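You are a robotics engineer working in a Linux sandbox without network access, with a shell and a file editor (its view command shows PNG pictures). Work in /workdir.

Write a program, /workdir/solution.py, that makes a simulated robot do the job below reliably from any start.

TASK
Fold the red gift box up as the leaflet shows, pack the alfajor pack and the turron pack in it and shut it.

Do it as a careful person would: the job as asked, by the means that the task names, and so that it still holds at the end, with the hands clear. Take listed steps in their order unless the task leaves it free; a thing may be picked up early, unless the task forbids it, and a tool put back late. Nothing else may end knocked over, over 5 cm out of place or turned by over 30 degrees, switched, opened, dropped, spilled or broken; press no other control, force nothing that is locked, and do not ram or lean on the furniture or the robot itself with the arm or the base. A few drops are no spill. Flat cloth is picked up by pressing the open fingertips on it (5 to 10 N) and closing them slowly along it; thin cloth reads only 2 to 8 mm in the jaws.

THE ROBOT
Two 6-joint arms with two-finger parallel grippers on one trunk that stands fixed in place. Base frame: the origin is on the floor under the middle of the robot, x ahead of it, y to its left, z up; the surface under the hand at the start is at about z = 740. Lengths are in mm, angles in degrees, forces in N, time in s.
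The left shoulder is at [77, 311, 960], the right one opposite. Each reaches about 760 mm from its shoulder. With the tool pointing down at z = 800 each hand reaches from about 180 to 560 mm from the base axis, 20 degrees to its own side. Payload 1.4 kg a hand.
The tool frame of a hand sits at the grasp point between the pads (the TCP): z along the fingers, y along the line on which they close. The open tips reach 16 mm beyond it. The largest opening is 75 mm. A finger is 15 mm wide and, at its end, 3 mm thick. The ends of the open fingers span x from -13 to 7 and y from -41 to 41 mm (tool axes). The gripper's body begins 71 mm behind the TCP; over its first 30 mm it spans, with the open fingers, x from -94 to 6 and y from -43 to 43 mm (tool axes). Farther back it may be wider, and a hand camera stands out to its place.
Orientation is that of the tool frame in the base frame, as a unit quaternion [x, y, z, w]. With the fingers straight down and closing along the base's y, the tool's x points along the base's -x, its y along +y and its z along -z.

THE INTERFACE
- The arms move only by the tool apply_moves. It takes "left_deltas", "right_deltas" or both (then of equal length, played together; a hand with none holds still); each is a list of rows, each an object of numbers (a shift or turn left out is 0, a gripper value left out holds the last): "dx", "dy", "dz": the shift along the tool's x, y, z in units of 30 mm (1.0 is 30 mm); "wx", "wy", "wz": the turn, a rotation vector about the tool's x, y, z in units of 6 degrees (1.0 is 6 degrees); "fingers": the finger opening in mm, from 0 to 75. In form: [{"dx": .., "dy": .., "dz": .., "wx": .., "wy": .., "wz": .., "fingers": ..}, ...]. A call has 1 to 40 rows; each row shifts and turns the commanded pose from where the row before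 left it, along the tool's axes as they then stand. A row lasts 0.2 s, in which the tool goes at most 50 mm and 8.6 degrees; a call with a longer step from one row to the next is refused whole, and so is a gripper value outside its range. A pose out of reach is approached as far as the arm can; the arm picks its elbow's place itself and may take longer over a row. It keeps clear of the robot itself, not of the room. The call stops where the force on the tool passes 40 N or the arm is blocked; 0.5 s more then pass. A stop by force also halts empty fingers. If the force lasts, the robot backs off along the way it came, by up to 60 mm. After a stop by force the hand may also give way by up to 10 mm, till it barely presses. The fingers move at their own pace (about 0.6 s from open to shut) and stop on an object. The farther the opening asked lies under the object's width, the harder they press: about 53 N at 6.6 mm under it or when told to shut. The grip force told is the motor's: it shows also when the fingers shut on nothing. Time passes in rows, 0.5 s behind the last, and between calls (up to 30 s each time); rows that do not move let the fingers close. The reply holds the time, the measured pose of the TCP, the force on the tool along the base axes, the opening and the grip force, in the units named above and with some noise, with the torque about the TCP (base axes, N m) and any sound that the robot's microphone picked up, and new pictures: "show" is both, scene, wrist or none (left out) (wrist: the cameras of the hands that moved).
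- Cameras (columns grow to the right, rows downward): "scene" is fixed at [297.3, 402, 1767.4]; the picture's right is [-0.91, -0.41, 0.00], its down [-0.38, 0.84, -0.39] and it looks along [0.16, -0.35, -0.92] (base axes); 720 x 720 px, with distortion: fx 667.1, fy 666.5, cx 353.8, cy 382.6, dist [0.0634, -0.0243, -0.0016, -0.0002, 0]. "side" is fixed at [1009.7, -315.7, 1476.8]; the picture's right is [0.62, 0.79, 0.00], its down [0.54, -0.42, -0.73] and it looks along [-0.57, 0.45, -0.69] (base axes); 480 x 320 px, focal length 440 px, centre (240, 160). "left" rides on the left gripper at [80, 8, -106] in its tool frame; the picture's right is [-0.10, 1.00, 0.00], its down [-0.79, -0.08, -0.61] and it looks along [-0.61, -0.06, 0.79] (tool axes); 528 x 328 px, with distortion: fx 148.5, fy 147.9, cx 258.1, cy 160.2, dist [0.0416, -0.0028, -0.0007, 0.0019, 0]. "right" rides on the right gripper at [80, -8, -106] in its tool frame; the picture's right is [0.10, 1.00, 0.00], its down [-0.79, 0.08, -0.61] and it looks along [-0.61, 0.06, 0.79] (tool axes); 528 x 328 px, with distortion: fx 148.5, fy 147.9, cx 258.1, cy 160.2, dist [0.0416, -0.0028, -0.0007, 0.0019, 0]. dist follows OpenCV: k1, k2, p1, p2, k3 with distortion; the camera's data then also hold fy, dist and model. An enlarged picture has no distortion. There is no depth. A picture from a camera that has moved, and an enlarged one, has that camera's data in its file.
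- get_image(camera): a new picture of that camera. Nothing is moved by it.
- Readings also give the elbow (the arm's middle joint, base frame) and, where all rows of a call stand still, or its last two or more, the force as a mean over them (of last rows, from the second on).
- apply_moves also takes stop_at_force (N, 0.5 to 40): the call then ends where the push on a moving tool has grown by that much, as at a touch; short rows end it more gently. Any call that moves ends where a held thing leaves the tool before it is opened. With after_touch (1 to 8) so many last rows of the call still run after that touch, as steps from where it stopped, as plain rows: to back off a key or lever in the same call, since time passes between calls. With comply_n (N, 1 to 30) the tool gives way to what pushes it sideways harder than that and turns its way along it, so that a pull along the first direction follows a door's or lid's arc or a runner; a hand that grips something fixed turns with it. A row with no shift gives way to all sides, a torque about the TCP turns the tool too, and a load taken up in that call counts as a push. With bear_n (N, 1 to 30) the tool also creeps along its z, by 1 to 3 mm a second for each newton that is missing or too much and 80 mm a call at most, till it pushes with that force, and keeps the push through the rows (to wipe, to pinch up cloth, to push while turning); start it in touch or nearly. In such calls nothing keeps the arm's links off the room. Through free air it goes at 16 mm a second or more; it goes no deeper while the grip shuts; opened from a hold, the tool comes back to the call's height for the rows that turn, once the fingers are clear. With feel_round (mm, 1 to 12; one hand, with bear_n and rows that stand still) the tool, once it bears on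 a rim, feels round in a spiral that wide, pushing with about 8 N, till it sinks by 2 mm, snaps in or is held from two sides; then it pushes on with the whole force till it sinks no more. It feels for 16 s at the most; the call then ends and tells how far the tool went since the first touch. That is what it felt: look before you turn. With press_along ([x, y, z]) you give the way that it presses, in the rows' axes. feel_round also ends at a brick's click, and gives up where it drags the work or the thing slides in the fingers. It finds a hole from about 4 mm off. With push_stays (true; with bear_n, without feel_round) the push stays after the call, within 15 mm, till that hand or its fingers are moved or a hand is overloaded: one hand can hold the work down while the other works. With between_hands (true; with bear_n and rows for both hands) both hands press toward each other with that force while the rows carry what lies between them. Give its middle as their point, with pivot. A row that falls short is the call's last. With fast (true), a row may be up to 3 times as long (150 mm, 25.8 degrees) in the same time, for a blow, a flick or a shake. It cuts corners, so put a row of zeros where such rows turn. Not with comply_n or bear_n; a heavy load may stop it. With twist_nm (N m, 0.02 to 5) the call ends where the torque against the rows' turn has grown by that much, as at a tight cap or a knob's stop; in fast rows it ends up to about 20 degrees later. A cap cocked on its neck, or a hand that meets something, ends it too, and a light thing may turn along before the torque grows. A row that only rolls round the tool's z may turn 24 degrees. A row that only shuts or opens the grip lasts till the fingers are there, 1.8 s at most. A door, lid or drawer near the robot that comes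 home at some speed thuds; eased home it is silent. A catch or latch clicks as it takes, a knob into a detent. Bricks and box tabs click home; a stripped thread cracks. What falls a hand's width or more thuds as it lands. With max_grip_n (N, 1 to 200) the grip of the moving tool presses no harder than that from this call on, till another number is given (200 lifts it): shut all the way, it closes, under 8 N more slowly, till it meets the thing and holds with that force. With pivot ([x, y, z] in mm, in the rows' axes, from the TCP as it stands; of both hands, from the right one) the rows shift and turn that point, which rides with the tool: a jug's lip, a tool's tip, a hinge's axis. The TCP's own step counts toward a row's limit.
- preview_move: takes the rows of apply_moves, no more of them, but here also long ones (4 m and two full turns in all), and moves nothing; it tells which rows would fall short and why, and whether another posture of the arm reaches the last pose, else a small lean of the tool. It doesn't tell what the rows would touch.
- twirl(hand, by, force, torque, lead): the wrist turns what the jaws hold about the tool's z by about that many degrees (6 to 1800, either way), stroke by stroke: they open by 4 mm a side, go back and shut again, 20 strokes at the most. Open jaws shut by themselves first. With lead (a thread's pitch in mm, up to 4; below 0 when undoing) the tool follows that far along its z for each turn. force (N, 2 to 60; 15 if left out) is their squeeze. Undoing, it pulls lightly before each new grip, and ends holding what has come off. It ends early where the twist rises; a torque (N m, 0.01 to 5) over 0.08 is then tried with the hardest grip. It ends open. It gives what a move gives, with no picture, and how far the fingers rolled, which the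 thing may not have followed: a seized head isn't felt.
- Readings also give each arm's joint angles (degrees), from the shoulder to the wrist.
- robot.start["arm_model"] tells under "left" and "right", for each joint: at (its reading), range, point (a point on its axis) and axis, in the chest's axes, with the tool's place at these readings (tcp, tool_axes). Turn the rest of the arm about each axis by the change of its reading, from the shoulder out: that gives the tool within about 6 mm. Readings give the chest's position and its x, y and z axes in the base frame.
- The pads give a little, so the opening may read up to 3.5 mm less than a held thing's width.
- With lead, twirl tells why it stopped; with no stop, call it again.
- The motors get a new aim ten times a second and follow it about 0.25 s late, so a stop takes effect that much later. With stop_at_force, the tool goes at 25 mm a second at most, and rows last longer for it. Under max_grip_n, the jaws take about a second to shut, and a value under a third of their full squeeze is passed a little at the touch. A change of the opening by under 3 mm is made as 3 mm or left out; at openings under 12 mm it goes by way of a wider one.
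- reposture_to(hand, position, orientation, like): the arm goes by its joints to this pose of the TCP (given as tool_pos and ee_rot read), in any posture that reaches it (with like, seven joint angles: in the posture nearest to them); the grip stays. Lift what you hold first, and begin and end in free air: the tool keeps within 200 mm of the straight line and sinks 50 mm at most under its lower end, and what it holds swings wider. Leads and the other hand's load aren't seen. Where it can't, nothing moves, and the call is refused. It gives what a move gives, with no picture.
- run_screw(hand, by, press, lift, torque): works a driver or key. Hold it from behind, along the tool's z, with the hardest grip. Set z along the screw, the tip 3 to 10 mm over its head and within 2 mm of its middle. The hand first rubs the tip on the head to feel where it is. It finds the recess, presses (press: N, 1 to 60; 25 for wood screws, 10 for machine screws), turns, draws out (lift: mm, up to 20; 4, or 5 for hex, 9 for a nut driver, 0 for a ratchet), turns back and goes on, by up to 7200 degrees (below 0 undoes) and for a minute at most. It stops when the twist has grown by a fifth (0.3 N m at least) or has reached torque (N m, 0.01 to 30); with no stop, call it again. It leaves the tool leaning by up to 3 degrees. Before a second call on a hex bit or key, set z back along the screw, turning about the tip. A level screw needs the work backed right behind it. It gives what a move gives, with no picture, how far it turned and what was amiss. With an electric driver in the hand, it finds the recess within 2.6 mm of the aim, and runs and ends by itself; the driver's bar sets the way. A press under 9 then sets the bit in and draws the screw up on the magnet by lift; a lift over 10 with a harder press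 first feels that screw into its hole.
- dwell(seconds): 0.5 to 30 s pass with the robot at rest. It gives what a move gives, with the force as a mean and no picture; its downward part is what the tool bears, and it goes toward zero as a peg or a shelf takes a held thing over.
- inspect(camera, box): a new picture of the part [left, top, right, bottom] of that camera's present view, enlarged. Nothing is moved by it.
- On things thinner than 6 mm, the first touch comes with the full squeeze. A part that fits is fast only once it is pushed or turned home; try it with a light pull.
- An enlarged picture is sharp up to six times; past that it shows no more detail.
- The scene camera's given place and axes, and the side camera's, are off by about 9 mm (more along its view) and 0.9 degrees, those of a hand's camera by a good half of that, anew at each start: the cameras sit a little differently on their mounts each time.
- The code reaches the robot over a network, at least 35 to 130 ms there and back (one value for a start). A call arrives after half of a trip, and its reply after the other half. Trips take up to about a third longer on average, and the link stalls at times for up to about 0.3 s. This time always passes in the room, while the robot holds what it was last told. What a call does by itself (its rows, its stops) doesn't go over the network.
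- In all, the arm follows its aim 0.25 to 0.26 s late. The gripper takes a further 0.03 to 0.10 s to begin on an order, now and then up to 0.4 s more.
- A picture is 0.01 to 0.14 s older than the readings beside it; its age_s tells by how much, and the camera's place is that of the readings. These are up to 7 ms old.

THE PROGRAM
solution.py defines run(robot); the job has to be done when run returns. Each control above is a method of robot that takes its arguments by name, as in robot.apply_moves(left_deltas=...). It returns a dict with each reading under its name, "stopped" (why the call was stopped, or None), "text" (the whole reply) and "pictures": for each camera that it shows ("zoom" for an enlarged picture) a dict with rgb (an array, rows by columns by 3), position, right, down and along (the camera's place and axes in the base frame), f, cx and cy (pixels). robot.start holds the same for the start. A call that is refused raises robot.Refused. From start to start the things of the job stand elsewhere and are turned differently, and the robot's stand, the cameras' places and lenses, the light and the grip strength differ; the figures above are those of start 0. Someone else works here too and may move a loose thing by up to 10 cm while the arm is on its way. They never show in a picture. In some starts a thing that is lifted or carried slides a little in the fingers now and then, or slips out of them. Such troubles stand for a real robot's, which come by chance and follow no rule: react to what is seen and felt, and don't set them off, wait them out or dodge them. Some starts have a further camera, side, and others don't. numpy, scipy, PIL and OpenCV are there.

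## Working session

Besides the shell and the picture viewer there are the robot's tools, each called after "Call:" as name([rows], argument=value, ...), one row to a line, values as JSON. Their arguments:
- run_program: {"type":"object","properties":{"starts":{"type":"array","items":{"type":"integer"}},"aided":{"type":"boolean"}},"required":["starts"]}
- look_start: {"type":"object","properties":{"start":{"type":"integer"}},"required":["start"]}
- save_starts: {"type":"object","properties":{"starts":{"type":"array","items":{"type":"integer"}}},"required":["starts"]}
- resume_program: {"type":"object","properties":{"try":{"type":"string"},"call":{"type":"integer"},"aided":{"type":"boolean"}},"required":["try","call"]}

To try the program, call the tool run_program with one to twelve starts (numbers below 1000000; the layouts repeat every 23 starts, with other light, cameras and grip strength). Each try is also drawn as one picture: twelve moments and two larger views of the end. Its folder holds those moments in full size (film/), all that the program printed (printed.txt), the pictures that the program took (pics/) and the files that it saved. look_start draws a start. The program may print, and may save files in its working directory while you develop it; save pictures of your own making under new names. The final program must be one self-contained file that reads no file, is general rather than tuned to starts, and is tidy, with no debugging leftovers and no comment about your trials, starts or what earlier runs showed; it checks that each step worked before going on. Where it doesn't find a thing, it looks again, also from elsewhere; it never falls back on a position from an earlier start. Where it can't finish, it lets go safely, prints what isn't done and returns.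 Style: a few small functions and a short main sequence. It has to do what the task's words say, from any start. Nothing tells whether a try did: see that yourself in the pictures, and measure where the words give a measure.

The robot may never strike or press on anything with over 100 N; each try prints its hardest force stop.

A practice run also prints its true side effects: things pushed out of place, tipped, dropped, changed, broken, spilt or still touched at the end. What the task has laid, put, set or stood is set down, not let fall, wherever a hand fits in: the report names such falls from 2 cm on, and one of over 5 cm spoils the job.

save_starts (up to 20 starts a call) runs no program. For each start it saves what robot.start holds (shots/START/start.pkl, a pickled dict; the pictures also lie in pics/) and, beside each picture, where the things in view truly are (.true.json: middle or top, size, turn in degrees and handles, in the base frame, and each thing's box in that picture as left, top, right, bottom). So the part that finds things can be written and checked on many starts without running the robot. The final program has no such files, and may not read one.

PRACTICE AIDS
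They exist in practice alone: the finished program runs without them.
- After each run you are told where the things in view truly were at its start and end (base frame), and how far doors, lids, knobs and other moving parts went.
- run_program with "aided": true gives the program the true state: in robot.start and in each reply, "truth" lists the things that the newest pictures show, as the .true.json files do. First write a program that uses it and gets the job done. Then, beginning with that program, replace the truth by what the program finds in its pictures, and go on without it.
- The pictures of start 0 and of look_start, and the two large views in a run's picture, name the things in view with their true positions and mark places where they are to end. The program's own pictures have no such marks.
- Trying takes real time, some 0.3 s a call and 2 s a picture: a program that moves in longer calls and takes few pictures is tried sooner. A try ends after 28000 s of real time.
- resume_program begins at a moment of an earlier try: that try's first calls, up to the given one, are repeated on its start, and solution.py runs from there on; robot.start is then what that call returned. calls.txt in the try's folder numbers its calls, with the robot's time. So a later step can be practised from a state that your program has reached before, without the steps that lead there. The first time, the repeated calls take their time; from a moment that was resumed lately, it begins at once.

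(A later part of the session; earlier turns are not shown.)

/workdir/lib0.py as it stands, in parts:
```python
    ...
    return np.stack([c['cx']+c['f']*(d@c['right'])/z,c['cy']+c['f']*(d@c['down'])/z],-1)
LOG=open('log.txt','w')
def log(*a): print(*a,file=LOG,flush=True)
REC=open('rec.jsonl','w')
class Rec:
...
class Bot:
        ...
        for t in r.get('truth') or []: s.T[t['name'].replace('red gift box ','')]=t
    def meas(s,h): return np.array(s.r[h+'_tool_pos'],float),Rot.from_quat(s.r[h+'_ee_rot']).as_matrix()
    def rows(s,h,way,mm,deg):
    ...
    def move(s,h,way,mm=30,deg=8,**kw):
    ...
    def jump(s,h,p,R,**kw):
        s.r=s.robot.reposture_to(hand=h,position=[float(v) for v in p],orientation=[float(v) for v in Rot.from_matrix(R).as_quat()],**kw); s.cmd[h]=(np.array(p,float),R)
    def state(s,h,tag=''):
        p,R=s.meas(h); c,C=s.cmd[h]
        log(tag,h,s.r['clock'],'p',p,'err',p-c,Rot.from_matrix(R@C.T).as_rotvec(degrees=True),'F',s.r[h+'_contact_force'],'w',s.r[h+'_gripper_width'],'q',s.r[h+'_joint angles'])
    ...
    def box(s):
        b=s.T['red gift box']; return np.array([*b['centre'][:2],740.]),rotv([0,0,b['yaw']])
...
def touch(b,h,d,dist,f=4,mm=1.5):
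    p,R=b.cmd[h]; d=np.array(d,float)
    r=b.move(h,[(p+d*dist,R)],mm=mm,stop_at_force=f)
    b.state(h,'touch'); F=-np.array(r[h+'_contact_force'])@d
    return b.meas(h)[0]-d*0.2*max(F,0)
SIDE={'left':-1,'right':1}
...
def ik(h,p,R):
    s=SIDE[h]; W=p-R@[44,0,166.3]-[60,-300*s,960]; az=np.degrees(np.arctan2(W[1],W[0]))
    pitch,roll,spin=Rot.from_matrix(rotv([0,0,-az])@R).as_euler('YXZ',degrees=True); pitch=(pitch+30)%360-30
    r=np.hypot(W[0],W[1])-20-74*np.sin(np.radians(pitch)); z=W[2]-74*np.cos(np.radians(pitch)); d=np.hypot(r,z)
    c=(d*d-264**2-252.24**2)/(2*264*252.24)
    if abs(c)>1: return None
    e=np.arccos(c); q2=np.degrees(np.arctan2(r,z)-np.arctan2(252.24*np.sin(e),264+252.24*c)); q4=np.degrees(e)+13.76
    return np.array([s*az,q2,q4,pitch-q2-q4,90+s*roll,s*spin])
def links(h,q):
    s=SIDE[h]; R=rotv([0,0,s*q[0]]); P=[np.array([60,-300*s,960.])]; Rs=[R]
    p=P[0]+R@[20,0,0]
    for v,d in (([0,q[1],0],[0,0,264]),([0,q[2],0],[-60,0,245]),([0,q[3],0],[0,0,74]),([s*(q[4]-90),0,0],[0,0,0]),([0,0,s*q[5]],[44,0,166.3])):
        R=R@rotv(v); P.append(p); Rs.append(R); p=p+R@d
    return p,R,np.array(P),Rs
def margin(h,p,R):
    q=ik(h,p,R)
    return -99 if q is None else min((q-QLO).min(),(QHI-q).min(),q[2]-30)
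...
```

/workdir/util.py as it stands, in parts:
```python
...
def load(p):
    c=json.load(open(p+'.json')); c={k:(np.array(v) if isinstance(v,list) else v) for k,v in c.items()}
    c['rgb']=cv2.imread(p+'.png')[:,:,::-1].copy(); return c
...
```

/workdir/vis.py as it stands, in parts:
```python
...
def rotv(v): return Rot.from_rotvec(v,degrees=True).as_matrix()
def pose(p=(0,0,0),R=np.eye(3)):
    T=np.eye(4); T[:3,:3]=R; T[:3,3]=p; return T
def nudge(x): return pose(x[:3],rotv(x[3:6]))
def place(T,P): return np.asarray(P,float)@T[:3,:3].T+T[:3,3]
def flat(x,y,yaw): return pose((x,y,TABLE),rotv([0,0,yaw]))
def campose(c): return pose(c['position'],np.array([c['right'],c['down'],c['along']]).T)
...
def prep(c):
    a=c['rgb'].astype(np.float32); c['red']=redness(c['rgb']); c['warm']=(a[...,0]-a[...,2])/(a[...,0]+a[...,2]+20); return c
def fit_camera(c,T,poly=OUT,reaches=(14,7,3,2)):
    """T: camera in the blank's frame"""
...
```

```bash
cd /workdir && python3 - <<'EOF'
import json,numpy as np
from vis import rotv
np.set_printoptions(precision=1,suppress=True,linewidth=200)
A={}
for N in list(range(23)):
    T={t['name'].replace('red gift box ',''):t for t in json.load(open(f'shots/{N}/pics/000_scene.true.json'))['things']}
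    o=np.array(T['red gift box']['centre']); R=rotv([0,0,T['red gift box']['yaw']])
    for k,t in T.items():
        if 'handles' in t: A.setdefault(k,[]).append(np.r_[R.T@(np.array(t['centre'])-o),R.T@(np.array(t['handles'][0])-o)])
for k,v in A.items(): print(k,len(v),np.mean(v,0))
print({k:v for k,v in T['lid'].items()})
EOF
cat > exp.py <<'EOF'
def goto(b,h,p,R,fingers=None,**kw):
    q0,q1=ik(h,*b.cmd[h]),ik(h,p,R); n=1
    while True:
        W=[links(h,q0+(q1-q0)*k/n)[:2] for k in range(n+1)]
        if max(max(np.linalg.norm(u[0]-v[0])/90,Rot.from_matrix(u[1].T@v[1]).magnitude()/np.radians(18)) for u,v in zip(W,W[1:]))<1: break
        n+=1
    return b.move(h,[w+((fingers,) if fingers is not None else ()) for w in W[1:]+W[-1:]],mm=150,deg=25,fast=True,**kw)
def run(robot):
    b=Bot(robot); o,B=b.box(); Z=np.array([0,0,1.]); rng=np.random.default_rng(3); out=[]
    park={h:(np.array([220,-s*480,980.]),rotv([0,0,-s*50])@np.diag([-1,1,-1.])) for h,s in SIDE.items()}
    for h in SIDE: goto(b,h,*park[h])
    mid=o+B@[0,50,0]
    for h,s in SIDE.items():
        k=0
        while k<14:
            R=rotv([*(rng.uniform(-40,40,2)+[15*s,-12]),0])@rotv([0,0,rng.uniform(-110,110)+s*35])@np.diag([-1,1,-1.])
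            g=o+B@[rng.uniform(-100,100),rng.uniform(-80,150),0]; p=g+[0,0,rng.uniform(110,190)]
            al=R@[-.61,0,.79]; cam=p+R@[80,0,-106]
            if al[2]>-.6 or np.linalg.norm(cam-al*(cam[2]-740)/al[2]-mid)>130 or margin(h,p,R)<5 or R[2,2]>-.68 or p[0]>600: continue
            low=np.array([*p[:2],778.])
            if k%3==2 and (margin(h,low-Z*40,R)<3 or (low+R@[-95,0,-50])[2]<800 or (low+R@[100,0,-110])[2]<800): continue
            t0=b.r['clock']; r=goto(b,h,p,R,fingers=(75,35,0)[k%3],show='wrist'); b.state(h,f'{r["clock"]-t0:.1f}')
            out.append((h,'pic',{k_:v for k_,v in r.items() if k_!='pictures'},r['pictures'][h]))
            if k%3==2:
                b.move(h,[(low,R)],mm=40); touch(b,h,-Z,40,mm=3); out.append((h,'touch',b.r,None))
                b.move(h,[(b.cmd[h][0]-Z*8,R)]*3); out.append((h,'press',b.r,None)); b.state(h,'press')
                b.move(h,[(p,R)],mm=45)
            k+=1
        t0=b.r['clock']; b.jump(h,*park[h]); log('jump',b.r['clock']-t0)
    r=robot.get_image(camera='scene'); out.append(('','scene',r,r['pictures']['scene']))
    pickle.dump((o,B,robot.start,out),open('cal.pkl','wb'))
EOF
cat lib0.py exp.py > solution.py
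```

```text
tuck flap 6 [ -0.9 267.8   0.   -1.1 288.8   0. ]
left front ear 19 [-116.3  -90.1    0.  -136.9  -86.2    0. ]
left lid wing 12 [-106.5  182.     0.  -130.5  193.9    0. ]
left inner wall 17 [-197.2    0.1    0.  -221.3    0.     0. ]
right lid wing 8 [105.3 182.5   0.  129.4 194.6   0. ]
right front ear 15 [116.3 -90.1   0.  136.9 -86.2   0. ]
left back ear 22 [-116.2   90.2    0.  -136.9   86.3    0. ]
right back ear 14 [116.2  90.3   0.  136.9  86.2   0. ]
right inner wall 10 [197.2   0.    0.  221.5   0.2   0. ]Traceback (most recent call last):
  File "<stdin>", line 11, in <module>
KeyError: 'lid'
```

Call:
run_program(starts=[0,18,13], aided=true)

```text
start 0: the program ran to its end; ended at 107 s after 65 calls; force stops 0; side effects: none; picture: runs/019_start0/film.png
truly, at the start (base frame, mm): red gift box middle [480.0, 84.0, 741.0], turned 8.0 degrees; alfajor pack middle [490.0, -194.0, 758.0], turned 90.0 degrees; red gift box inside top [479.0, 88.0, 743.0], turned 8.0 degrees; turron pack middle [400.0, -194.0, 758.0], turned 90.0 degrees; sweets board middle [445.0, -194.0, 744.0], turned 90.0 degrees; red gift box tuck flap middle [443.0, 349.0, 741.0], turned to -0.0 degrees (shut 90.0, open 0.0); red gift box left front ear middle [377.0, -21.0, 741.0], turned to -0.0 degrees (shut 90.0, open 0.0); red gift box front wall middle [493.0, -6.0, 741.0], turned to 0.0 degrees (shut 90.0, open 0.0); red gift box left lid wing middle [350.0, 250.0, 741.0], turned to 0.0 degrees (shut 90.0, open 0.0); red gift box lid middle [455.0, 264.0, 741.0], turned to -0.0 degrees (shut 90.0, open 0.0); red gift box left inner wall middle [285.0, 57.0, 741.0], turned to 0.0 degrees (shut 90.0, open 0.0); red gift box left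 wall top middle [320.0, 62.0, 741.0], turned to 0.0 degrees (shut 90.0, open 0.0); red gift box left outer wall middle [355.0, 67.0, 741.0], turned to -0.0 degrees (shut 90.0, open 0.0); red gift box right lid wing middle [560.0, 279.0, 741.0], turned to 0.0 degrees (shut 90.0, open 0.0); red gift box right front ear middle [608.0, 11.0, 741.0], turned to -0.0 degrees (shut 90.0, open 0.0); red gift box left back ear middle [353.0, 158.0, 741.0], turned to 0.0 degrees (shut 90.0, open 0.0)
truly, at the end (base frame, mm): red gift box middle [490.0, 85.0, 742.0], turned 8.0 degrees; alfajor pack middle [490.0, -194.0, 758.0], turned 90.0 degrees; red gift box inside top [489.0, 89.0, 743.0], turned 8.0 degrees; turron pack middle [400.0, -194.0, 758.0], turned 90.0 degrees; red gift box tuck flap middle [450.0, 350.0, 742.0], turned to -0.0 degrees (shut 90.0, open 0.0); red gift box left lid wing middle [358.0, 249.0, 742.0], turned to 0.2 degrees (shut 90.0, open 0.0); red gift box lid middle [463.0, 264.0, 742.0], turned to 0.0 degrees (shut 90.0, open 0.0); red gift box left back ear middle [362.0, 157.0, 742.0], turned to 0.0 degrees (shut 90.0, open 0.0); sweets board middle [445.0, -194.0, 744.0], turned 90.0 degrees
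truly, parts that move: red gift box tuck flap turns from 90 (shut) to 0 (open) degrees: -0 at the start, -0 to -0 on the way, -0 at the end; red gift box left front ear turns from 90 (shut) to 0 (open) degrees: -0 at the start, -0 to -0 on the way, 0 at the end; red gift box front wall turns from 90 (shut) to 0 (open) degrees: 0 at the start, 0 to 0 on the way, 0 at the end; red gift box left lid wing turns from 90 (shut) to 0 (open) degrees: 0 at the start, 0 to 0.2 on the way, 0.2 at the end; red gift box lid turns from 90 (shut) to 0 (open) degrees: -0 at the start, -0 to 0.1 on the way, 0 at the end; red gift box left inner wall turns from 90 (shut) to 0 (open) degrees: 0 at the start, 0 to 0 on the way, -0 at the end; red gift box left wall top turns from 90 (shut) to 0 (open) degrees: 0 at the start, 0 to 0 on the way, -0 at the end; red gift box left outer wall turns from 90 (shut) to 0 (open) degrees: -0 at the start, -0 to -0 on the way, 0 at the end

start 18: the program ran to its end; ended at 103 s after 65 calls; force stops 0; side effects: none; picture: runs/019_start18/film.png
truly, at the start (base frame, mm): red gift box middle [455.0, 107.0, 741.0], turned -83.0 degrees; alfajor pack middle [542.0, -236.0, 758.0], turned 83.0 degrees; red gift box inside top [459.0, 107.0, 743.0], turned -83.0 degrees; turron pack middle [453.0, -224.0, 758.0], turned 83.0 degrees; red gift box front wall middle [364.0, 95.0, 741.0], turned to 0.0 degrees (shut 90.0, open 0.0); red gift box left front ear middle [351.0, 211.0, 741.0], turned to -0.0 degrees (shut 90.0, open 0.0); red gift box right front ear middle [380.0, -20.0, 741.0], turned to -0.0 degrees (shut 90.0, open 0.0); red gift box left outer wall middle [439.0, 232.0, 741.0], turned to -0.0 degrees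 (shut 90.0, open 0.0); red gift box left wall top middle [434.0, 267.0, 741.0], turned to 0.0 degrees (shut 90.0, open 0.0); red gift box right outer wall middle [470.0, -18.0, 741.0], turned to -0.0 degrees (shut 90.0, open 0.0); red gift box left inner wall middle [430.0, 302.0, 741.0], turned to 0.0 degrees (shut 90.0, open 0.0); red gift box right wall top middle [475.0, -54.0, 741.0], turned to 0.0 degrees (shut 90.0, open 0.0); red gift box back wall middle [546.0, 118.0, 741.0], turned to -0.0 degrees (shut 90.0, open 0.0); red gift box right inner wall middle [479.0, -89.0, 741.0], turned to 0.0 degrees (shut 90.0, open 0.0); red gift box left back ear middle [530.0, 233.0, 741.0], turned to 0.0 degrees (shut 90.0, open 0.0); red gift box right back ear middle [559.0, 3.0, 741.0], turned to 0.0 degrees (shut 90.0, open 0.0)
truly, at the end (base frame, mm): red gift box middle [461.0, 113.0, 742.0], turned -84.0 degrees; alfajor pack middle [542.0, -236.0, 758.0], turned 83.0 degrees; red gift box inside top [465.0, 113.0, 743.0], turned -84.0 degrees; turron pack middle [453.0, -224.0, 758.0], turned 83.0 degrees; red gift box left inner wall middle [438.0, 308.0, 742.0], turned to -0.0 degrees (shut 90.0, open 0.0); red gift box left front ear middle [358.0, 218.0, 742.0], turned to 0.0 degrees (shut 90.0, open 0.0); red gift box left wall top middle [442.0, 273.0, 742.0], turned to -0.0 degrees (shut 90.0, open 0.0); red gift box left outer wall middle [446.0, 238.0, 742.0], turned to 0.0 degrees (shut 90.0, open 0.0); sweets board middle [498.0, -230.0, 744.0], turned 83.0 degrees
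truly, parts that move: red gift box front wall turns from 90 (shut) to 0 (open) degrees: 0 at the start, 0 to 0.1 on the way, 0 at the end; red gift box left front ear turns from 90 (shut) to 0 (open) degrees: -0 at the start, -0 to -0 on the way, 0 at the end; red gift box right front ear turns from 90 (shut) to 0 (open) degrees: -0 at the start, -0 to -0 on the way, 0 at the end; red gift box left outer wall turns from 90 (shut) to 0 (open) degrees: -0 at the start, -0 to -0 on the way, 0 at the end; red gift box left wall top turns from 90 (shut) to 0 (open) degrees: 0 at the start, 0 to 0 on the way, -0 at the end; red gift box right outer wall turns from 90 (shut) to 0 (open) degrees: -0 at the start, -0 to -0 on the way, 0 at the end; red gift box left inner wall turns from 90 (shut) to 0 (open) degrees: 0 at the start, 0 to 0 on the way, -0 at the end; red gift box right wall top turns from 90 (shut) to 0 (open) degrees: 0 at the start, 0 to 0 on the way, -0 at the end

start 13: the program ran to its end; ended at 105 s after 65 calls; force stops 0; side effects: none; picture: runs/019_start13/film.png
truly, at the start (base frame, mm): red gift box middle [387.0, 36.0, 741.0], turned -50.0 degrees; alfajor pack middle [360.0, -260.0, 758.0], turned -177.0 degrees; red gift box inside top [390.0, 38.0, 743.0], turned -50.0 degrees; turron pack middle [365.0, -350.0, 758.0], turned -177.0 degrees; red gift box left front ear middle [243.0, 66.0, 741.0], turned to -0.0 degrees (shut 90.0, open 0.0); red gift box front wall middle [318.0, -24.0, 741.0], turned to 0.0 degrees (shut 90.0, open 0.0); red gift box left outer wall middle [305.0, 131.0, 741.0], turned to -0.0 degrees (shut 90.0, open 0.0); red gift box left wall top middle [282.0, 159.0, 741.0], turned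 to 0.0 degrees (shut 90.0, open 0.0); red gift box left inner wall middle [259.0, 186.0, 741.0], turned to 0.0 degrees (shut 90.0, open 0.0); red gift box left back ear middle [380.0, 183.0, 741.0], turned to 0.0 degrees (shut 90.0, open 0.0); sweets board middle [362.0, -305.0, 744.0], turned -177.0 degrees; red gift box back wall middle [457.0, 95.0, 741.0], turned to -0.0 degrees (shut 90.0, open 0.0); red gift box right front ear middle [394.0, -111.0, 741.0], turned to -0.0 degrees (shut 90.0, open 0.0); red gift box right outer wall middle [469.0, -60.0, 741.0], turned to -0.0 degrees (shut 90.0, open 0.0); red gift box right wall top middle [492.0, -88.0, 741.0], turned to 0.0 degrees (shut 90.0, open 0.0); red gift box right back ear middle [531.0, 6.0, 741.0], turned to 0.0 degrees (shut 90.0, open 0.0)
truly, at the end (base frame, mm): red gift box middle [393.0, 34.0, 742.0], turned -49.0 degrees; alfajor pack middle [360.0, -260.0, 758.0], turned -177.0 degrees; red gift box inside top [396.0, 36.0, 743.0], turned -49.0 degrees; turron pack middle [365.0, -350.0, 758.0], turned -177.0 degrees; sweets board middle [362.0, -305.0, 744.0], turned -177.0 degrees; red gift box left inner wall middle [263.0, 182.0, 742.0], turned to -0.0 degrees (shut 90.0, open 0.0); red gift box left wall top middle [286.0, 155.0, 742.0], turned to -0.0 degrees (shut 90.0, open 0.0); red gift box left back ear middle [384.0, 180.0, 742.0], turned to 0.0 degrees (shut 90.0, open 0.0); red gift box left lid wing middle [460.0, 233.0, 742.0], turned to 0.0 degrees (shut 90.0, open 0.0); red gift box left outer wall middle [310.0, 128.0, 742.0], turned to 0.0 degrees (shut 90.0, open 0.0)
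truly, parts that move: red gift box left front ear turns from 90 (shut) to 0 (open) degrees: -0 at the start, -0 to -0 on the way, 0 at the end; red gift box front wall turns from 90 (shut) to 0 (open) degrees: 0 at the start, 0 to 0.1 on the way, 0.1 at the end; red gift box left outer wall turns from 90 (shut) to 0 (open) degrees: -0 at the start, -0 to -0 on the way, 0 at the end; red gift box left wall top turns from 90 (shut) to 0 (open) degrees: 0 at the start, 0 to 0 on the way, -0 at the end; red gift box left inner wall turns from 90 (shut) to 0 (open) degrees: 0 at the start, 0 to 0 on the way, -0 at the end; red gift box left back ear turns from 90 (shut) to 0 (open) degrees: 0 at the start, 0 to 0 on the way, 0 at the end; red gift box back wall turns from 90 (shut) to 0 (open) degrees: -0 at the start, -0 to -0 on the way, -0 at the end; red gift box right front ear turns from 90 (shut) to 0 (open) degrees: -0 at the start, -0 to -0 on the way, 0 at the end
```

```bash
cd /workdir && sed -i 's/^OUT=np.array(HALF+\(.*\))$/OUT=np.array(HALF+\1)*.99/' vis.py && cat > t2.py <<'EOF'
import pickle,sys
from vis import *
np.set_printoptions(precision=1,suppress=True,linewidth=200)
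for S in (0,18,13):
    o,B,st,out=pickle.load(open(f'runs/019_start{S}/cal.pkl','rb')); res=[]; seg=0
    for h,kind,r,c in out:
        tr=[t for t in r.get('truth') or [] if t['name']=='red gift box']
        if tr: Bt=flat(*tr[0]['centre'][:2],tr[0]['yaw'])
        if kind=='press': seg+=1
        if kind in('touch','press'): res.append((h,kind,r,None,None,seg,Bt,None)); continue
        prep(c); T=campose(c); C,n,sd,ex=fit_camera(c,np.linalg.inv(Bt)@T,reaches=(22,14,7,3,2))
        E=np.linalg.inv(T)@Bt@C
        if S==0 or n<100: print(S,h,n,round(sd,2),'cam err (cam axes)',E[:3,3],Rot.from_matrix(E[:3,:3]).as_rotvec(degrees=True),'world',(Bt@C)[:3,3]-T[:3,3],c['age_s'])
        res.append((h,kind,r,T,C,seg,Bt,(n,ex[3] if ex else None)))
    pickle.dump(res,open(f'cal{S}.pkl','wb'))
EOF
python3 t2.py; grep jump runs/019_start0/log.txt; cut -c1-110 runs/019_start0/log.txt | head -8
```

```text
0 left 308 0.29 cam err (cam axes) [-0.2  1.9 -5.4] [0.3 1.2 0. ] world [-1.1  2.4  5.1] 0.106
0 left 267 0.32 cam err (cam axes) [-1.4  3.3 -9. ] [1.  1.6 0.1] world [-6.  -0.9  7.5] 0.104
0 left 227 0.26 cam err (cam axes) [ 0.3  1.1 -4.7] [-0.8  1.  -0.4] world [-3.1  0.4  3.7] 0.11
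0 left 271 0.29 cam err (cam axes) [-1.5  5.7 -9.8] [ 2.5  0.5 -0.3] world [-6.6 -1.7  9.2] 0.11
0 left 259 0.27 cam err (cam axes) [-0.8  5.1 -9.8] [ 2.2  0.8 -0.4] world [-4.4 -1.2 10.1] 0.12
0 left 305 0.24 cam err (cam axes) [-0.4  3.  -6.1] [0.3 1.5 0.1] world [-1.2  1.2  6.7] 0.103
0 left 291 0.24 cam err (cam axes) [ -1.3   6.2 -10. ] [ 2.3 -0.1 -0.8] world [-6.4 -1.3  9.9] 0.105
0 left 222 0.27 cam err (cam axes) [-1.8  4.9 -9.2] [ 1.7  1.1 -0.2] world [-4.7 -0.6  9.5] 0.112
0 left 258 0.27 cam err (cam axes) [ 0.   1.2 -5.8] [-0.6  1.2 -0. ] world [-2.7 -0.9  5.2] 0.131
0 left 233 0.27 cam err (cam axes) [-3.3  1.1 -4.4] [-1.5  0.6 -0.8] world [ 3.2 -2.7  3.7] 0.107
0 left 266 0.23 cam err (cam axes) [-1.5 -0.5 -5.6] [-1.3  0.5 -0.6] world [-0.2 -3.9  4.3] 0.117
0 left 244 0.27 cam err (cam axes) [-1.1  3.5 -8.4] [ 1.   1.6 -0.1] world [-3.3 -1.   8.5] 0.124
0 left 266 0.29 cam err (cam axes) [ 1.3  1.8 -6.6] [0.1 1.4 0.1] world [-3.4  1.4  5.9] 0.12
0 left 249 0.26 cam err (cam axes) [ 0.9  2.2 -5.5] [-0.1  1.1 -0.3] world [-1.9  2.1  5.3] 0.119
0 right 272 0.24 cam err (cam axes) [-11.1   2.4  -9.1] [-0.3  1.9 -2.3] world [ -7.  -12.5   3. ] 0.126
0 right 246 0.31 cam err (cam axes) [-14.    2.4  -4.3] [-0.5  1.8 -2.5] world [-10.4 -10.4  -2.1] 0.111
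0 right 249 0.28 cam err (cam axes) [-14.2   1.8  -5. ] [ 0.1  1.7 -2.5] world [  1.4 -15.   -2.1] 0.12
0 right 171 0.22 cam err (cam axes) [-15.5   0.7  -4.7] [-0.7  2.1 -2.9] world [-14.9  -4.3  -4.9] 0.117
0 right 287 0.27 cam err (cam axes) [-10.5  -0.5  -6.9] [-0.5  1.7 -2.5] world [-9.1 -8.6  1.5] 0.125
0 right 268 0.25 cam err (cam axes) [-10.9   3.1  -5.4] [ 0.3  2.1 -2.3] world [  3.8 -10.1   6.5] 0.134
0 right 245 0.3 cam err (cam axes) [-14.1   2.1  -3.6] [-0.3  2.9 -1.8] world [ 5.7 12.7  4.7] 0.121
0 right 271 0.3 cam err (cam axes) [-12.3   2.4  -6.4] [-0.4  1.9 -2.2] world [ -9.6 -10.    2.3] 0.11
0 right 240 0.29 cam err (cam axes) [-12.7   1.7  -5.6] [-0.5  2.9 -1.9] world [ 4.1  5.1 12.3] 0.122
0 right 227 0.27 cam err (cam axes) [-12.5   0.4  -5.9] [-0.6  1.9 -2.6] world [ -8.4 -10.6  -2.8] 0.122
0 right 257 0.34 cam err (cam axes) [-10.9   2.7  -1.3] [ 0.1  2.8 -2.2] world [3.7 7.  8. ] 0.122
0 right 295 0.31 cam err (cam axes) [-11.4   4.7  -3.2] [ 0.4  2.7 -2.1] world [ 5.4  3.1 11.1] 0.108
0 right 228 0.3 cam err (cam axes) [-11.8   3.   -1.7] [ 0.1  2.7 -1.8] world [5.6 7.3 8.1] 0.114
0 right 312 0.27 cam err (cam axes) [-11.1   2.5  -5.3] [-0.   2.2 -1.4] world [8.8 1.8 8.7] 0.124
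0  384 0.25 cam err (cam axes) [-3.8  1.2 11. ] [-0.8  1.3  0.5] world [  4.7  -1.4 -10.6] 0.127
18 right 56 0.49 cam err (cam axes) [-166.7  -50.9   53. ] [-2.2 27.4  9.8] world [123.5 133.9  -0. ] 0.023
jump 1.3999999999999986
jump 1.9000000000000057
1.7 left 4.8 p [408.8 187.  903.7] err [-0.1  1.   1.1] [ 0.1 -0.3 -0.3] F [-0.8, -0.4, 0.1] w 75.0 q [2.8, 36
1.8 left 6.6 p [398.7 154.5 872.9] err [-0.   0.5 -0.5] [ 0.1  0.1 -0.1] F [0.6, 0.2, 0.3] w 35.0 q [33.8, 25.
2.2 left 8.8 p [458.9  81.9 877.5] err [ 0.1  0.6 -0.3] [ 0.2 -0.2 -0.2] F [0.2, 0.2, -0.1] w 0.0 q [17.8, 24.
STOP left stopped in row 8 (left hand): the force on the tool changed by as much as was asked; the commanded p
touch left 12.2 p [459.1  80.6 761.5] err [0. 0. 0.] [0. 0. 0.] F [-0.2, 0.5, 0.0] w 0.0 q [17.8, 40.9, 0.0, 1
press left 13.5 p [460.9  77.7 759.5] err [ 1.8 -2.9  6. ] [-1.2 -0.5 -0.3] F [-2.8, 2.2, 7.1] w 0.0 q [17.9, 
3.0 left 17.8 p [435.7  75.5 867.1] err [-1.  -0.5 -0.9] [0.4 0.3 0.3] F [-0.3, -0.8, -0.8] w 74.8 q [48.5, 39
1.2 left 19.0 p [446.  152.2 861.5] err [-0.7  0.5 -1.4] [0.7 0.6 0.2] F [-1.3, -0.3, -0.1] w 34.8 q [35.2, 35
```

```bash
cd /workdir && cat > t3.py <<'EOF'
import pickle,sys
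exec(open('lib0.py').read().replace("open('log.txt','w')","None").replace("open('rec.jsonl','w')","None"))
from vis import *
np.set_printoptions(precision=2,suppress=True,linewidth=220)
def tool(h,r): return pose(r[h+'_tool_pos'],Rot.from_quat(r[h+'_ee_rot']).as_matrix())
def fk(h,q): return pose(*links(h,q)[:2])
def grav(h,q):
    # torque of lumped masses about each joint (Nm)
    def U(q):
        p,R,P,Rs=links(h,q); return 9.81e-3*(1.0*(P[1][2]+P[2][2])/2+1.0*(P[2][2]+P[3][2])/2+.5*P[3][2]+.4*P[4][2]+.8*(p+R@[-30,0,-100])[2])
    return np.array([-(U(q+np.eye(6)[i]*.01)-U(q))/np.radians(.01) for i in range(6)])
for S in (0,18,13):
    res=pickle.load(open(f'cal{S}.pkl','rb'))
    P=[(h,ik(h,*(lambda t:(t[:3,3],t[:3,:3]))(tool(h,r))),np.linalg.inv(tool(h,r))@T,C,seg,Bt,r) for h,kind,r,T,C,seg,Bt,ex in res if kind=='pic' and ex[0]>120]
    G=[grav(p[0],p[1]) for p in P]
    for flex in (0,1):
        def f(x,show=False):
            out=[]
            for (h,q,M,C,seg,Bt,r),g in zip(P,G):
                a=x[:12] if h=='left' else x[12:24]
                T=fk(h,q+a[:6]+flex*x[24:30]*g)@M@nudge(a[6:]); d=x[30+3*seg:33+3*seg]
                E=np.linalg.inv(T)@Bt@nudge([d[0],d[1],0,0,0,d[2]])@C
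                out.append(np.r_[E[:3,3],Rot.from_matrix(E[:3,:3]).as_rotvec(degrees=True)*4])
            if show: return np.array(out)
            return np.r_[np.ravel(out),x[:24]*.05,x[24:30]*.05,x[30:]*1.5]
        r=least_squares(f,np.zeros(30+27)); e=f(r.x,True)
        print(S,flex,'rms',e.std(0),'\n  L',r.x[:12],'\n  R',r.x[12:24],'\n  flex',r.x[24:30],'mean g',np.mean(G,0))
EOF
python3 t3.py
```

```text
0 0 rms [0.83 0.66 1.16 0.64 0.62 0.63] 
  L [ 0.19  0.17  0.12 -0.14  1.77 -1.36 -4.31  3.89 -8.55  0.57  1.07 -2.24] 
  R [ -0.02   0.77  -0.62   0.43  -0.15  -1.12 -10.25   2.74  -8.36  -0.45   1.72  -1.75] 
  flex [-0. -0.  0.  0. -0.  0.] mean g [ 0.   11.21  5.47  0.23  0.    0.  ]
0 1 rms [0.81 0.62 1.15 0.6  0.57 0.61] 
  L [ 0.21 -0.03  0.27  0.01  1.76 -2.01 -5.81  3.7  -7.95  0.54  1.52 -2.82] 
  R [-0.03  0.58 -0.49  0.39 -0.16 -1.5  -9.4   2.58 -8.07 -0.46  1.52 -1.46] 
  flex [-0.    0.02 -0.04  0.45 -0.14  2.29] mean g [ 0.   11.21  5.47  0.23  0.    0.  ]
18 0 rms [2.76 1.62 2.49 0.92 2.1  1.63] 
  L [  0.12   1.94  -2.95   3.3    1.48  -7.9  -10.04   0.33  -7.33  -0.12   2.9   -3.43] 
  R [-0.8   3.77 -5.33  6.54  1.33 -4.95 10.19  3.   -4.04 -0.59 -2.14  2.38] 
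  flex [ 0. -0. -0. -0. -0.  0.] mean g [ 0.   10.62  5.48  0.4   0.08 -0.02]
18 1 rms [2.64 1.5  2.35 0.89 2.04 1.62] 
  L [ 0.14  1.81 -6.58  3.17  1.57 -7.12 -8.46 -0.13 -6.93  0.15  2.35 -2.96] 
  R [-0.82  3.43 -9.08  5.92  1.32 -4.54  9.34  1.94 -2.5  -0.43 -1.89  2.07] 
  flex [-0.   -0.    0.69  1.3   0.86 -0.17] mean g [ 0.   10.62  5.48  0.4   0.08 -0.02]
13 0 rms [1.46 1.22 0.78 0.69 0.63 0.87] 
  L [-0.86  1.15 -1.57  3.09 -0.04 -0.36  5.68  3.16  4.34 -0.5  -1.51  0.88] 
  R [ 1.16 -0.37  1.69 -3.02  2.09  6.15 -7.09  3.72 -4.25 -0.47  2.19 -2.32] 
  flex [ 0. -0.  0. -0.  0.  0.] mean g [ 0.   10.15  5.26  0.13  0.04 -0.01]
13 1 rms [1.36 1.19 0.69 0.55 0.57 0.64] 
  L [-0.85  0.6  -0.31  3.38  0.05 -1.36  3.45  2.53  5.25 -0.52 -0.91 -0.09] 
  R [ 1.15 -0.99  3.09 -2.84  2.07  4.77 -4.31  3.1  -3.34 -0.49  1.41 -1.35] 
  flex [-0.    0.05 -0.29  0.76 -0.28  4.03] mean g [ 0.   10.15  5.26  0.13  0.04 -0.01]
```

```bash
cd /workdir && python3 - <<'EOF'
src=open('t3.py').read().split("for S in")[0]; exec(src)
for S in (18,13,0):
    res=pickle.load(open(f'cal{S}.pkl','rb'))
    P=[(h,ik(h,*(lambda t:(t[:3,3],t[:3,:3]))(tool(h,r))),np.linalg.inv(tool(h,r))@T,C,seg,Bt,r) for h,kind,r,T,C,seg,Bt,ex in res if kind=='pic' and ex[0]>120]
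    G=[grav(p[0],p[1]) for p in P]
    def f(x,show=False):
        out=[]
        for (h,q,M,C,seg,Bt,r),g in zip(P,G):
            a=x[:18] if h=='left' else x[18:36]
            T=fk(h,q+a[:6])@M@nudge(a[6:12]); d=x[36+3*seg:39+3*seg]
            T=nudge(np.r_[a[12:15],0,0,0])@pose([60,-300*SIDE[h],960])@nudge(np.r_[0,0,0,a[15:]])@pose([-60,300*SIDE[h],-960])@T
            E=np.linalg.inv(T)@Bt@nudge([d[0],d[1],0,0,0,d[2]])@C
            out.append(np.r_[E[:3,3],Rot.from_matrix(E[:3,:3]).as_rotvec(degrees=True)*4])
        if show: return np.array(out)
        return np.r_[np.ravel(out),x[:36]*np.tile([.3]*6+[.15]*3+[1]*3+[.1]*3+[.5]*3,2),x[36:]*1.0]
    r=least_squares(f,np.zeros(36+27),loss='soft_l1'); e=f(r.x,True)
    print(S,'rms',e.std(0),'\n  L',r.x[:18],'\n  R',r.x[18:36])
    if S==18:
        for p,g,ee in zip(P,G,e): print(p[0],p[4],ee.round(1),p[1].round(),g[3:].round(2))
EOF
```

```text
18 rms [2.9  0.7  2.43 0.88 2.16 1.5 ] 
  L [ 0.17  1.    0.19  1.74  0.9  -3.11  1.22 -0.24 -7.84 -0.14  0.07  0.23  9.31 -3.1   2.14  0.37 -0.89 -0.06] 
  R [ 0.03  1.25 -1.42  4.63  1.49 -0.94  1.84  1.82 -3.04 -0.53  0.15 -0.05 11.9  -0.51  1.18 -0.28  0.14  0.01]
left 0 [-0.1  0.3 -0.7 -0.1 -0.3  0.3] [  42.   22.  102.   46.  109. -100.] [ 0.27 -0.26  0.01]
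left 0 [-0.4  0.8  0.3  0.8  1.1 -0. ] [ 11.  21. 113.  19.  71.  71.] [ 0.56  0.24 -0.06]
left 0 [-0.4 -0.3 -1.3 -0.5  0.2  0.1] [26. 28. 89. 60. 90. 54.] [ 0.01  0.09 -0.01]
left 1 [ 0.  -0.1  0.4  0.3 -0.2 -1.1] [ 31.  51.  65.  55. 114. -56.] [ 0.14 -0.3   0.04]
left 1 [ 1.3 -0.7  0.1  0.1 -0.3  0.8] [ 21.  30. 102.  28.  53.  81.] [ 0.4   0.37 -0.05]
left 1 [ 0.4  0.4  0.4 -0.2  0.6 -0.2] [ 25.  24. 108.  27.  73.  65.] [ 0.43  0.23 -0.05]
left 2 [ 0.2 -0.4 -0.2 -0.2 -0.1  0.1] [ 42.  25. 111.  28. 124. -98.] [ 0.37 -0.36  0.02]
left 2 [-0.1  0.4 -0.2  0.  -0.3  0.1] [ 49.  39.  97.  24. 132. -57.] [ 0.34 -0.39  0.07]
left 2 [ 0.   0.  -0.  -0.3  0.  -0.3] [19. 45. 67. 67. 95. 37.] [-0.07  0.02  0.01]
left 3 [ 0.2  0.4  0.6  0.1  0.6 -0.3] [ 28.  24. 116.   7.  82. 100.] [ 0.75  0.15 -0.06]
left 3 [ 0.4 -1.1 -0.1 -1.  -0.4  1.3] [19. 41. 70. 73. 62. 23.] [-0.19  0.28 -0.04]
left 3 [-1.9  0.2 -0.8  0.3 -0.4 -0.3] [16. 50. 57. 81. 86. 77.] [-0.21  0.14  0.01]
left 4 [ 0.4 -0.5  0.   0.5 -0.3 -1.2] [18. 44. 71. 56. 95. 17.] [ 0.1  -0.01  0.  ]
left 4 [-0.5  0.3  1.2 -0.1  0.3  0.9] [ 4. 43. 79. 62. 59. -2.] [-0.2   0.26 -0.06]
right 4 [ 0.3  1.4  0.9  0.2  0.2 -0.4] [ 43.  26.  94.  33.  88. -95.] [ 0.63 -0.08  0.05]
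right 4 [ 0.8 -0.9 -0.7  0.2  0.3 -0.2] [ 33.  45.  84.  15.  82. 106.] [ 0.83  0.15 -0.06]
right 4 [-0.1 -0.7 -0.6  0.4  0.1  0.3] [ 46.  35.  91.  31.  90. -75.] [ 0.52 -0.09  0.04]
right 5 [-0.4 -0.6  0.3 -0.1  0.2 -0.5] [32. 32. 89. 42. 68. 90.] [ 0.38  0.29 -0.03]
right 5 [13.7  1.  -9.  -4.1 -8.5 -7.3] [45. 35. 97. 17. 80. 95.] [ 0.71  0.17 -0.06]
right 6 [ 0.5  1.  -0.1  0.4  0.6  0.5] [ 37.  53.  69.  28.  66. 109.] [ 0.66  0.27 -0.04]
right 6 [ 0.3 -0.   0.   0.6 -0.1  0.6] [ 33.  50.  69.  33.  70. 100.] [ 0.62  0.25 -0.04]
right 6 [-0.4  0.5 -0.9  0.4  0.9  0.1] [ 45.  55.  47.  66.  87. 112.] [ 0.33  0.13 -0.02]
right 7 [ 0.4  1.1  0.1 -0.  -0.7  0.5] [ 38.  36.  97.  23.  74. 112.] [ 0.58  0.22 -0.03]
right 7 [-0.   0.2  0.2 -0.4  0.7  0.4] [ 48.  49.  74.  31.  73. 111.] [ 0.64  0.23 -0.04]
right 7 [-1.6 -1.  -0.2  0.1  1.  -0.2] [ 47.  38.  86.  22.  85. 100.] [ 0.79  0.12 -0.06]
right 8 [-5.6 -0.4  8.4 -1.  -7.3 -0.9] [ 33.  61.  50.  33.  66. 108.] [ 0.8   0.24 -0.05]
right 8 [-0.3 -1.1  1.  -0.1 -0.6  0.9] [ 46.  57.  58.  37. 109. -73.] [ 0.6  -0.24  0.06]
13 rms [0.46 0.66 0.55 0.44 0.63 0.65] 
  L [ 0.14  0.68  0.13  2.4  -0.56 -1.66  3.16  3.62  1.82 -0.51 -0.54 -0.4  10.99  2.78 -2.4   0.22 -0.85 -0.05] 
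  R [ 0.64  0.92  0.36 -2.66  1.67  2.93 -0.15  2.53 -1.59 -0.57  0.12  0.35 -4.79 -2.09  4.47 -0.17 -0.5   0.23]
0 rms [0.57 0.49 0.64 0.47 0.48 0.41] 
  L [ 0.29  0.48 -0.04  0.41  1.53  0.98  0.71  3.81 -8.68  0.52 -0.28 -0.41  1.36  1.45 -3.71 -0.07 -0.73 -0.1 ] 
  R [-0.18  0.1   0.42 -0.32 -1.05 -3.   -6.19  2.59 -8.12 -0.41  0.29  0.25 -0.12  2.07  2.85 -1.14 -0.57 -0.06]
```

```bash
cd /workdir && cat > t4.py <<'EOF'
src=open('t3.py').read().split("for S in")[0]; exec(src)
TIPS=np.array([[x,y,16] for x in(-5,7) for y in(-2.5,2.5)])
for S in (18,13,0):
    res=pickle.load(open(f'cal{S}.pkl','rb'))
    qq=lambda h,r: ik(h,*(lambda t:(t[:3,3],t[:3,:3]))(tool(h,r)))
    P=[(h,qq(h,r),np.linalg.inv(tool(h,r))@T,C,seg,Bt,r) for h,kind,r,T,C,seg,Bt,ex in res if kind=='pic' and ex[0]>160 ]
    def true(h,q,x):
        a=x[:18] if h=='left' else x[18:36]
        return nudge(np.r_[a[12:15],0,0,0])@pose([60,-300*SIDE[h],960])@nudge(np.r_[0,0,0,a[15:]])@pose([-60,300*SIDE[h],-960])@fk(h,q+a[:6])
    def f(x,show=False):
        out=[]
        for (h,q,M,C,seg,Bt,r) in P:
            a=x[:18] if h=='left' else x[18:36]; d=x[36+3*seg:39+3*seg]
            E=np.linalg.inv(true(h,q,x)@M@nudge(a[6:12]))@Bt@nudge([d[0],d[1],0,0,0,d[2]])@C
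            out.append(np.r_[E[:3,3],Rot.from_matrix(E[:3,:3]).as_rotvec(degrees=True)*4])
        if show: return np.array(out)
        return np.r_[np.ravel(out),x[:36]*np.tile([.3]*6+[.15]*3+[1]*3+[.1]*3+[.5]*3,2),x[36:]*1.0]
    r=least_squares(f,np.zeros(36+27),loss='cauchy'); x=r.x
    print(S,'\n  L',r.x[:18],'\n  R',r.x[18:36])
    for h,kind,r,T,C,seg,Bt,ex in res:
        if kind in('touch','press'):
            t=true(h,qq(h,r),x); n=tool(h,r); print(h,kind,'tip z model',place(t,TIPS)[:,2].min().round(1),'nominal',place(n,TIPS)[:,2].min().round(1),'F',r[h+'_contact_force'],'shift',(t[:3,3]-n[:3,3]).round(1),Rot.from_matrix(t[:3,:3]@n[:3,:3].T).as_rotvec(degrees=True).round(1),end='\n' if kind=='press' else ' | ')
EOF
python3 t4.py | sed 's/shift[^|]*$//'
```

```text
18 
  L [ 0.16  1.02  0.1   1.8   0.89 -3.16  1.09 -0.37 -7.44 -0.13  0.09  0.19  8.87 -3.05  2.37  0.38 -0.88 -0.06] 
  R [ 0.18  0.63 -1.    4.75  1.31 -0.7   1.65  1.83 -3.18 -0.51  0.19  0.01 14.62 -0.96 -1.56 -0.51 -0.01  0.07]
left touch tip z model 744.6 nominal 745.1 F [-1.1, 0.2, 1.5] shift [ 0.7  6.8 -0.6] [ 2.6  1.3 -3.3] | left press tip z model 742.5 nominal 742.9 F [-0.1, 0.9, 14.7] 
left touch tip z model 744.8 nominal 750.3 F [1.3, -0.9, 0.6] shift [ 1.1  5.4 -5.5] [ 2.9  0.2 -2.7] | left press tip z model 743.0 nominal 748.6 F [-1.7, 4.0, 10.6] 
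left touch tip z model 744.4 nominal 743.2 F [-0.8, -0.7, 0.9] shift [0.4 5.5 1.2] [ 2.3  1.9 -3.3] | left press tip z model 742.8 nominal 741.5 F [-1.0, -0.1, 10.2] 
left touch tip z model 745.0 nominal 744.1 F [-0.3, 1.0, 0.8] shift [-1.2  3.7  0.8] [ 1.5  1.7 -3.5] | left press tip z model 743.0 nominal 742.2 F [2.0, 0.5, 9.0] 
right touch tip z model 741.2 nominal 750.8 F [0.1, -1.0, 2.2] shift [  6.2 -14.1  -9.7] [-4.7  2.   0.4] | right press tip z model 739.2 nominal 748.7 F [-3.1, -0.5, 10.5] 
right touch tip z model 742.0 nominal 758.9 F [1.0, -0.6, -0.3] shift [  7.  -12.2 -16.5] [-4.6  2.   0.2] | right press tip z model 739.8 nominal 757.1 F [-2.0, -1.9, 5.9] 
right touch tip z model 742.4 nominal 753.8 F [1.1, 1.6, 0.3] shift [  3.8 -15.  -11.6] [-4.6  2.1  0.7] | right press tip z model 740.0 nominal 751.3 F [-1.1, -1.9, 7.3] 
right touch tip z model 741.6 nominal 760.0 F [0.5, 0.4, -0.1] shift [  7.3 -12.3 -18. ] [-4.7  1.9  0.1] | right press tip z model 739.7 nominal 758.4 F [-0.8, -0.6, 5.9] 
13 
  L [ 0.12  0.62  0.21  2.35 -0.54 -1.67  3.2   3.57  1.85 -0.5  -0.55 -0.39 11.01  2.47 -2.26  0.23 -0.82 -0.04] 
  R [ 0.64  0.98  0.3  -2.58  1.63  2.99 -0.25  2.59 -1.59 -0.58  0.15  0.32 -4.78 -2.2   4.14 -0.15 -0.59  0.22]
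left touch tip z model 742.0 nominal 745.7 F [1.1, -1.0, 1.4] shift [ 1.6 11.8 -3.9] [ 2.1  1.8 -1.8] | left press tip z model 740.4 nominal 744.2 F [0.8, 0.3, 12.2] 
left touch tip z model 742.6 nominal 751.0 F [-0.8, 0.7, 2.4] shift [ 1.4 10.1 -8.1] [ 2.1  1.3 -1.9] | left press tip z model 740.3 nominal 748.6 F [-1.3, 3.5, 10.5] 
left touch tip z model 742.0 nominal 743.5 F [-0.4, -0.6, 0.3] shift [ 0.7  9.8 -1.6] [ 1.6  2.3 -1.8] | left press tip z model 740.0 nominal 741.3 F [0.5, 0.7, 12.8] 
left touch tip z model 742.1 nominal 742.8 F [-0.3, 0.3, 3.3] shift [ 2.4  9.4 -0.5] [ 1.7  2.5 -1.7] | left press tip z model 740.7 nominal 741.5 F [2.7, -2.5, 10.9] 
right touch tip z model 741.0 nominal 743.1 F [-0.2, -0.1, 1.7] shift [-2.1  2.8 -2. ] [-0.1 -3.  -2. ] | right press tip z model 739.3 nominal 741.3 F [-0.5, 2.3, 11.2] 
right touch tip z model 740.6 nominal 742.5 F [-0.5, -0.8, 1.6] shift [-3.   2.7 -1.9] [ 0.3 -2.7 -2.2] | right press tip z model 738.7 nominal 740.6 F [-2.1, -0.6, 10.5] 
right touch tip z model 741.0 nominal 737.9 F [0.7, -0.4, 0.7] shift [-2.3  0.5  2.9] [ 0.5 -1.7 -2.5] | right press tip z model 739.2 nominal 736.0 F [-4.1, -1.6, 12.0] 
right touch tip z model 740.8 nominal 744.1 F [-0.4, -0.4, 1.5] shift [-3.9  4.2 -3.9] [ 1.9 -3.8 -1.1] | right press tip z model 739.7 nominal 742.8 F [-3.1, 0.7, 4.8] 
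0 
  L [ 0.27  0.48 -0.02  0.33  1.49  0.95  0.67  3.74 -8.51  0.55 -0.27 -0.41  1.08  1.31 -3.1  -0.03 -0.71 -0.1 ] 
  R [-0.18  0.18  0.34 -0.31 -1.02 -2.99 -6.1   2.51 -8.32 -0.42  0.3   0.24 -0.17  2.07  2.76 -1.11 -0.56 -0.06]
left touch tip z model 742.5 nominal 746.1 F [-0.2, 0.5, 0.0] shift [ 2.4  2.6 -3.6] [1.1 0.  1.2] | left press tip z model 740.5 nominal 744.2 F [-2.8, 2.2, 7.1] 
left touch tip z model 741.0 nominal 743.9 F [-0.4, 1.2, 2.6] shift [ 1.   3.1 -3. ] [1.6 0.  0.6] | left press tip z model 739.1 nominal 742.1 F [3.5, 4.0, 15.9] 
left touch tip z model 742.2 nominal 744.4 F [0.3, 0.1, 2.3] shift [ 1.8  3.4 -2. ] [ 1.6 -0.8  0.6] | left press tip z model 740.4 nominal 742.6 F [1.8, 0.3, 11.9] 
left touch tip z model 742.1 nominal 742.3 F [-0.3, 0.7, 2.9] shift [ 1.5  3.2 -0.2] [ 1.6 -0.9  0.6] | left press tip z model 740.2 nominal 740.4 F [-0.6, -1.9, 11.3] 
right touch tip z model 742.9 nominal 748.5 F [-0.7, -0.8, -0.3] shift [ 0.9 -4.6 -5.4] [-0.7 -1.1  2.8] | right press tip z model 740.8 nominal 746.5 F [1.1, -2.0, 7.3] 
right touch tip z model 742.8 nominal 746.7 F [-0.5, 0.4, 0.8] shift [ 1.5 -4.1 -3.9] [-1.3  0.1  2.9] | right press tip z model 740.8 nominal 744.7 F [-0.8, 2.1, 10.6] 
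right touch tip z model 742.4 nominal 744.6 F [0.4, 1.6, -0.3] shift [ 1.2 -1.1 -1.9] [-2.1 -1.2  2.7] | right press tip z model 740.8 nominal 742.9 F [-0.9, -1.4, 4.5] 
right touch tip z model 742.6 nominal 747.1 F [0.2, 2.9, 0.1] shift [ 2.8 -3.1 -4.2] [-2.7  0.8  2.3] | right press tip z model 740.7 nominal 745.2 F [-2.2, -0.8, 5.5] 
```

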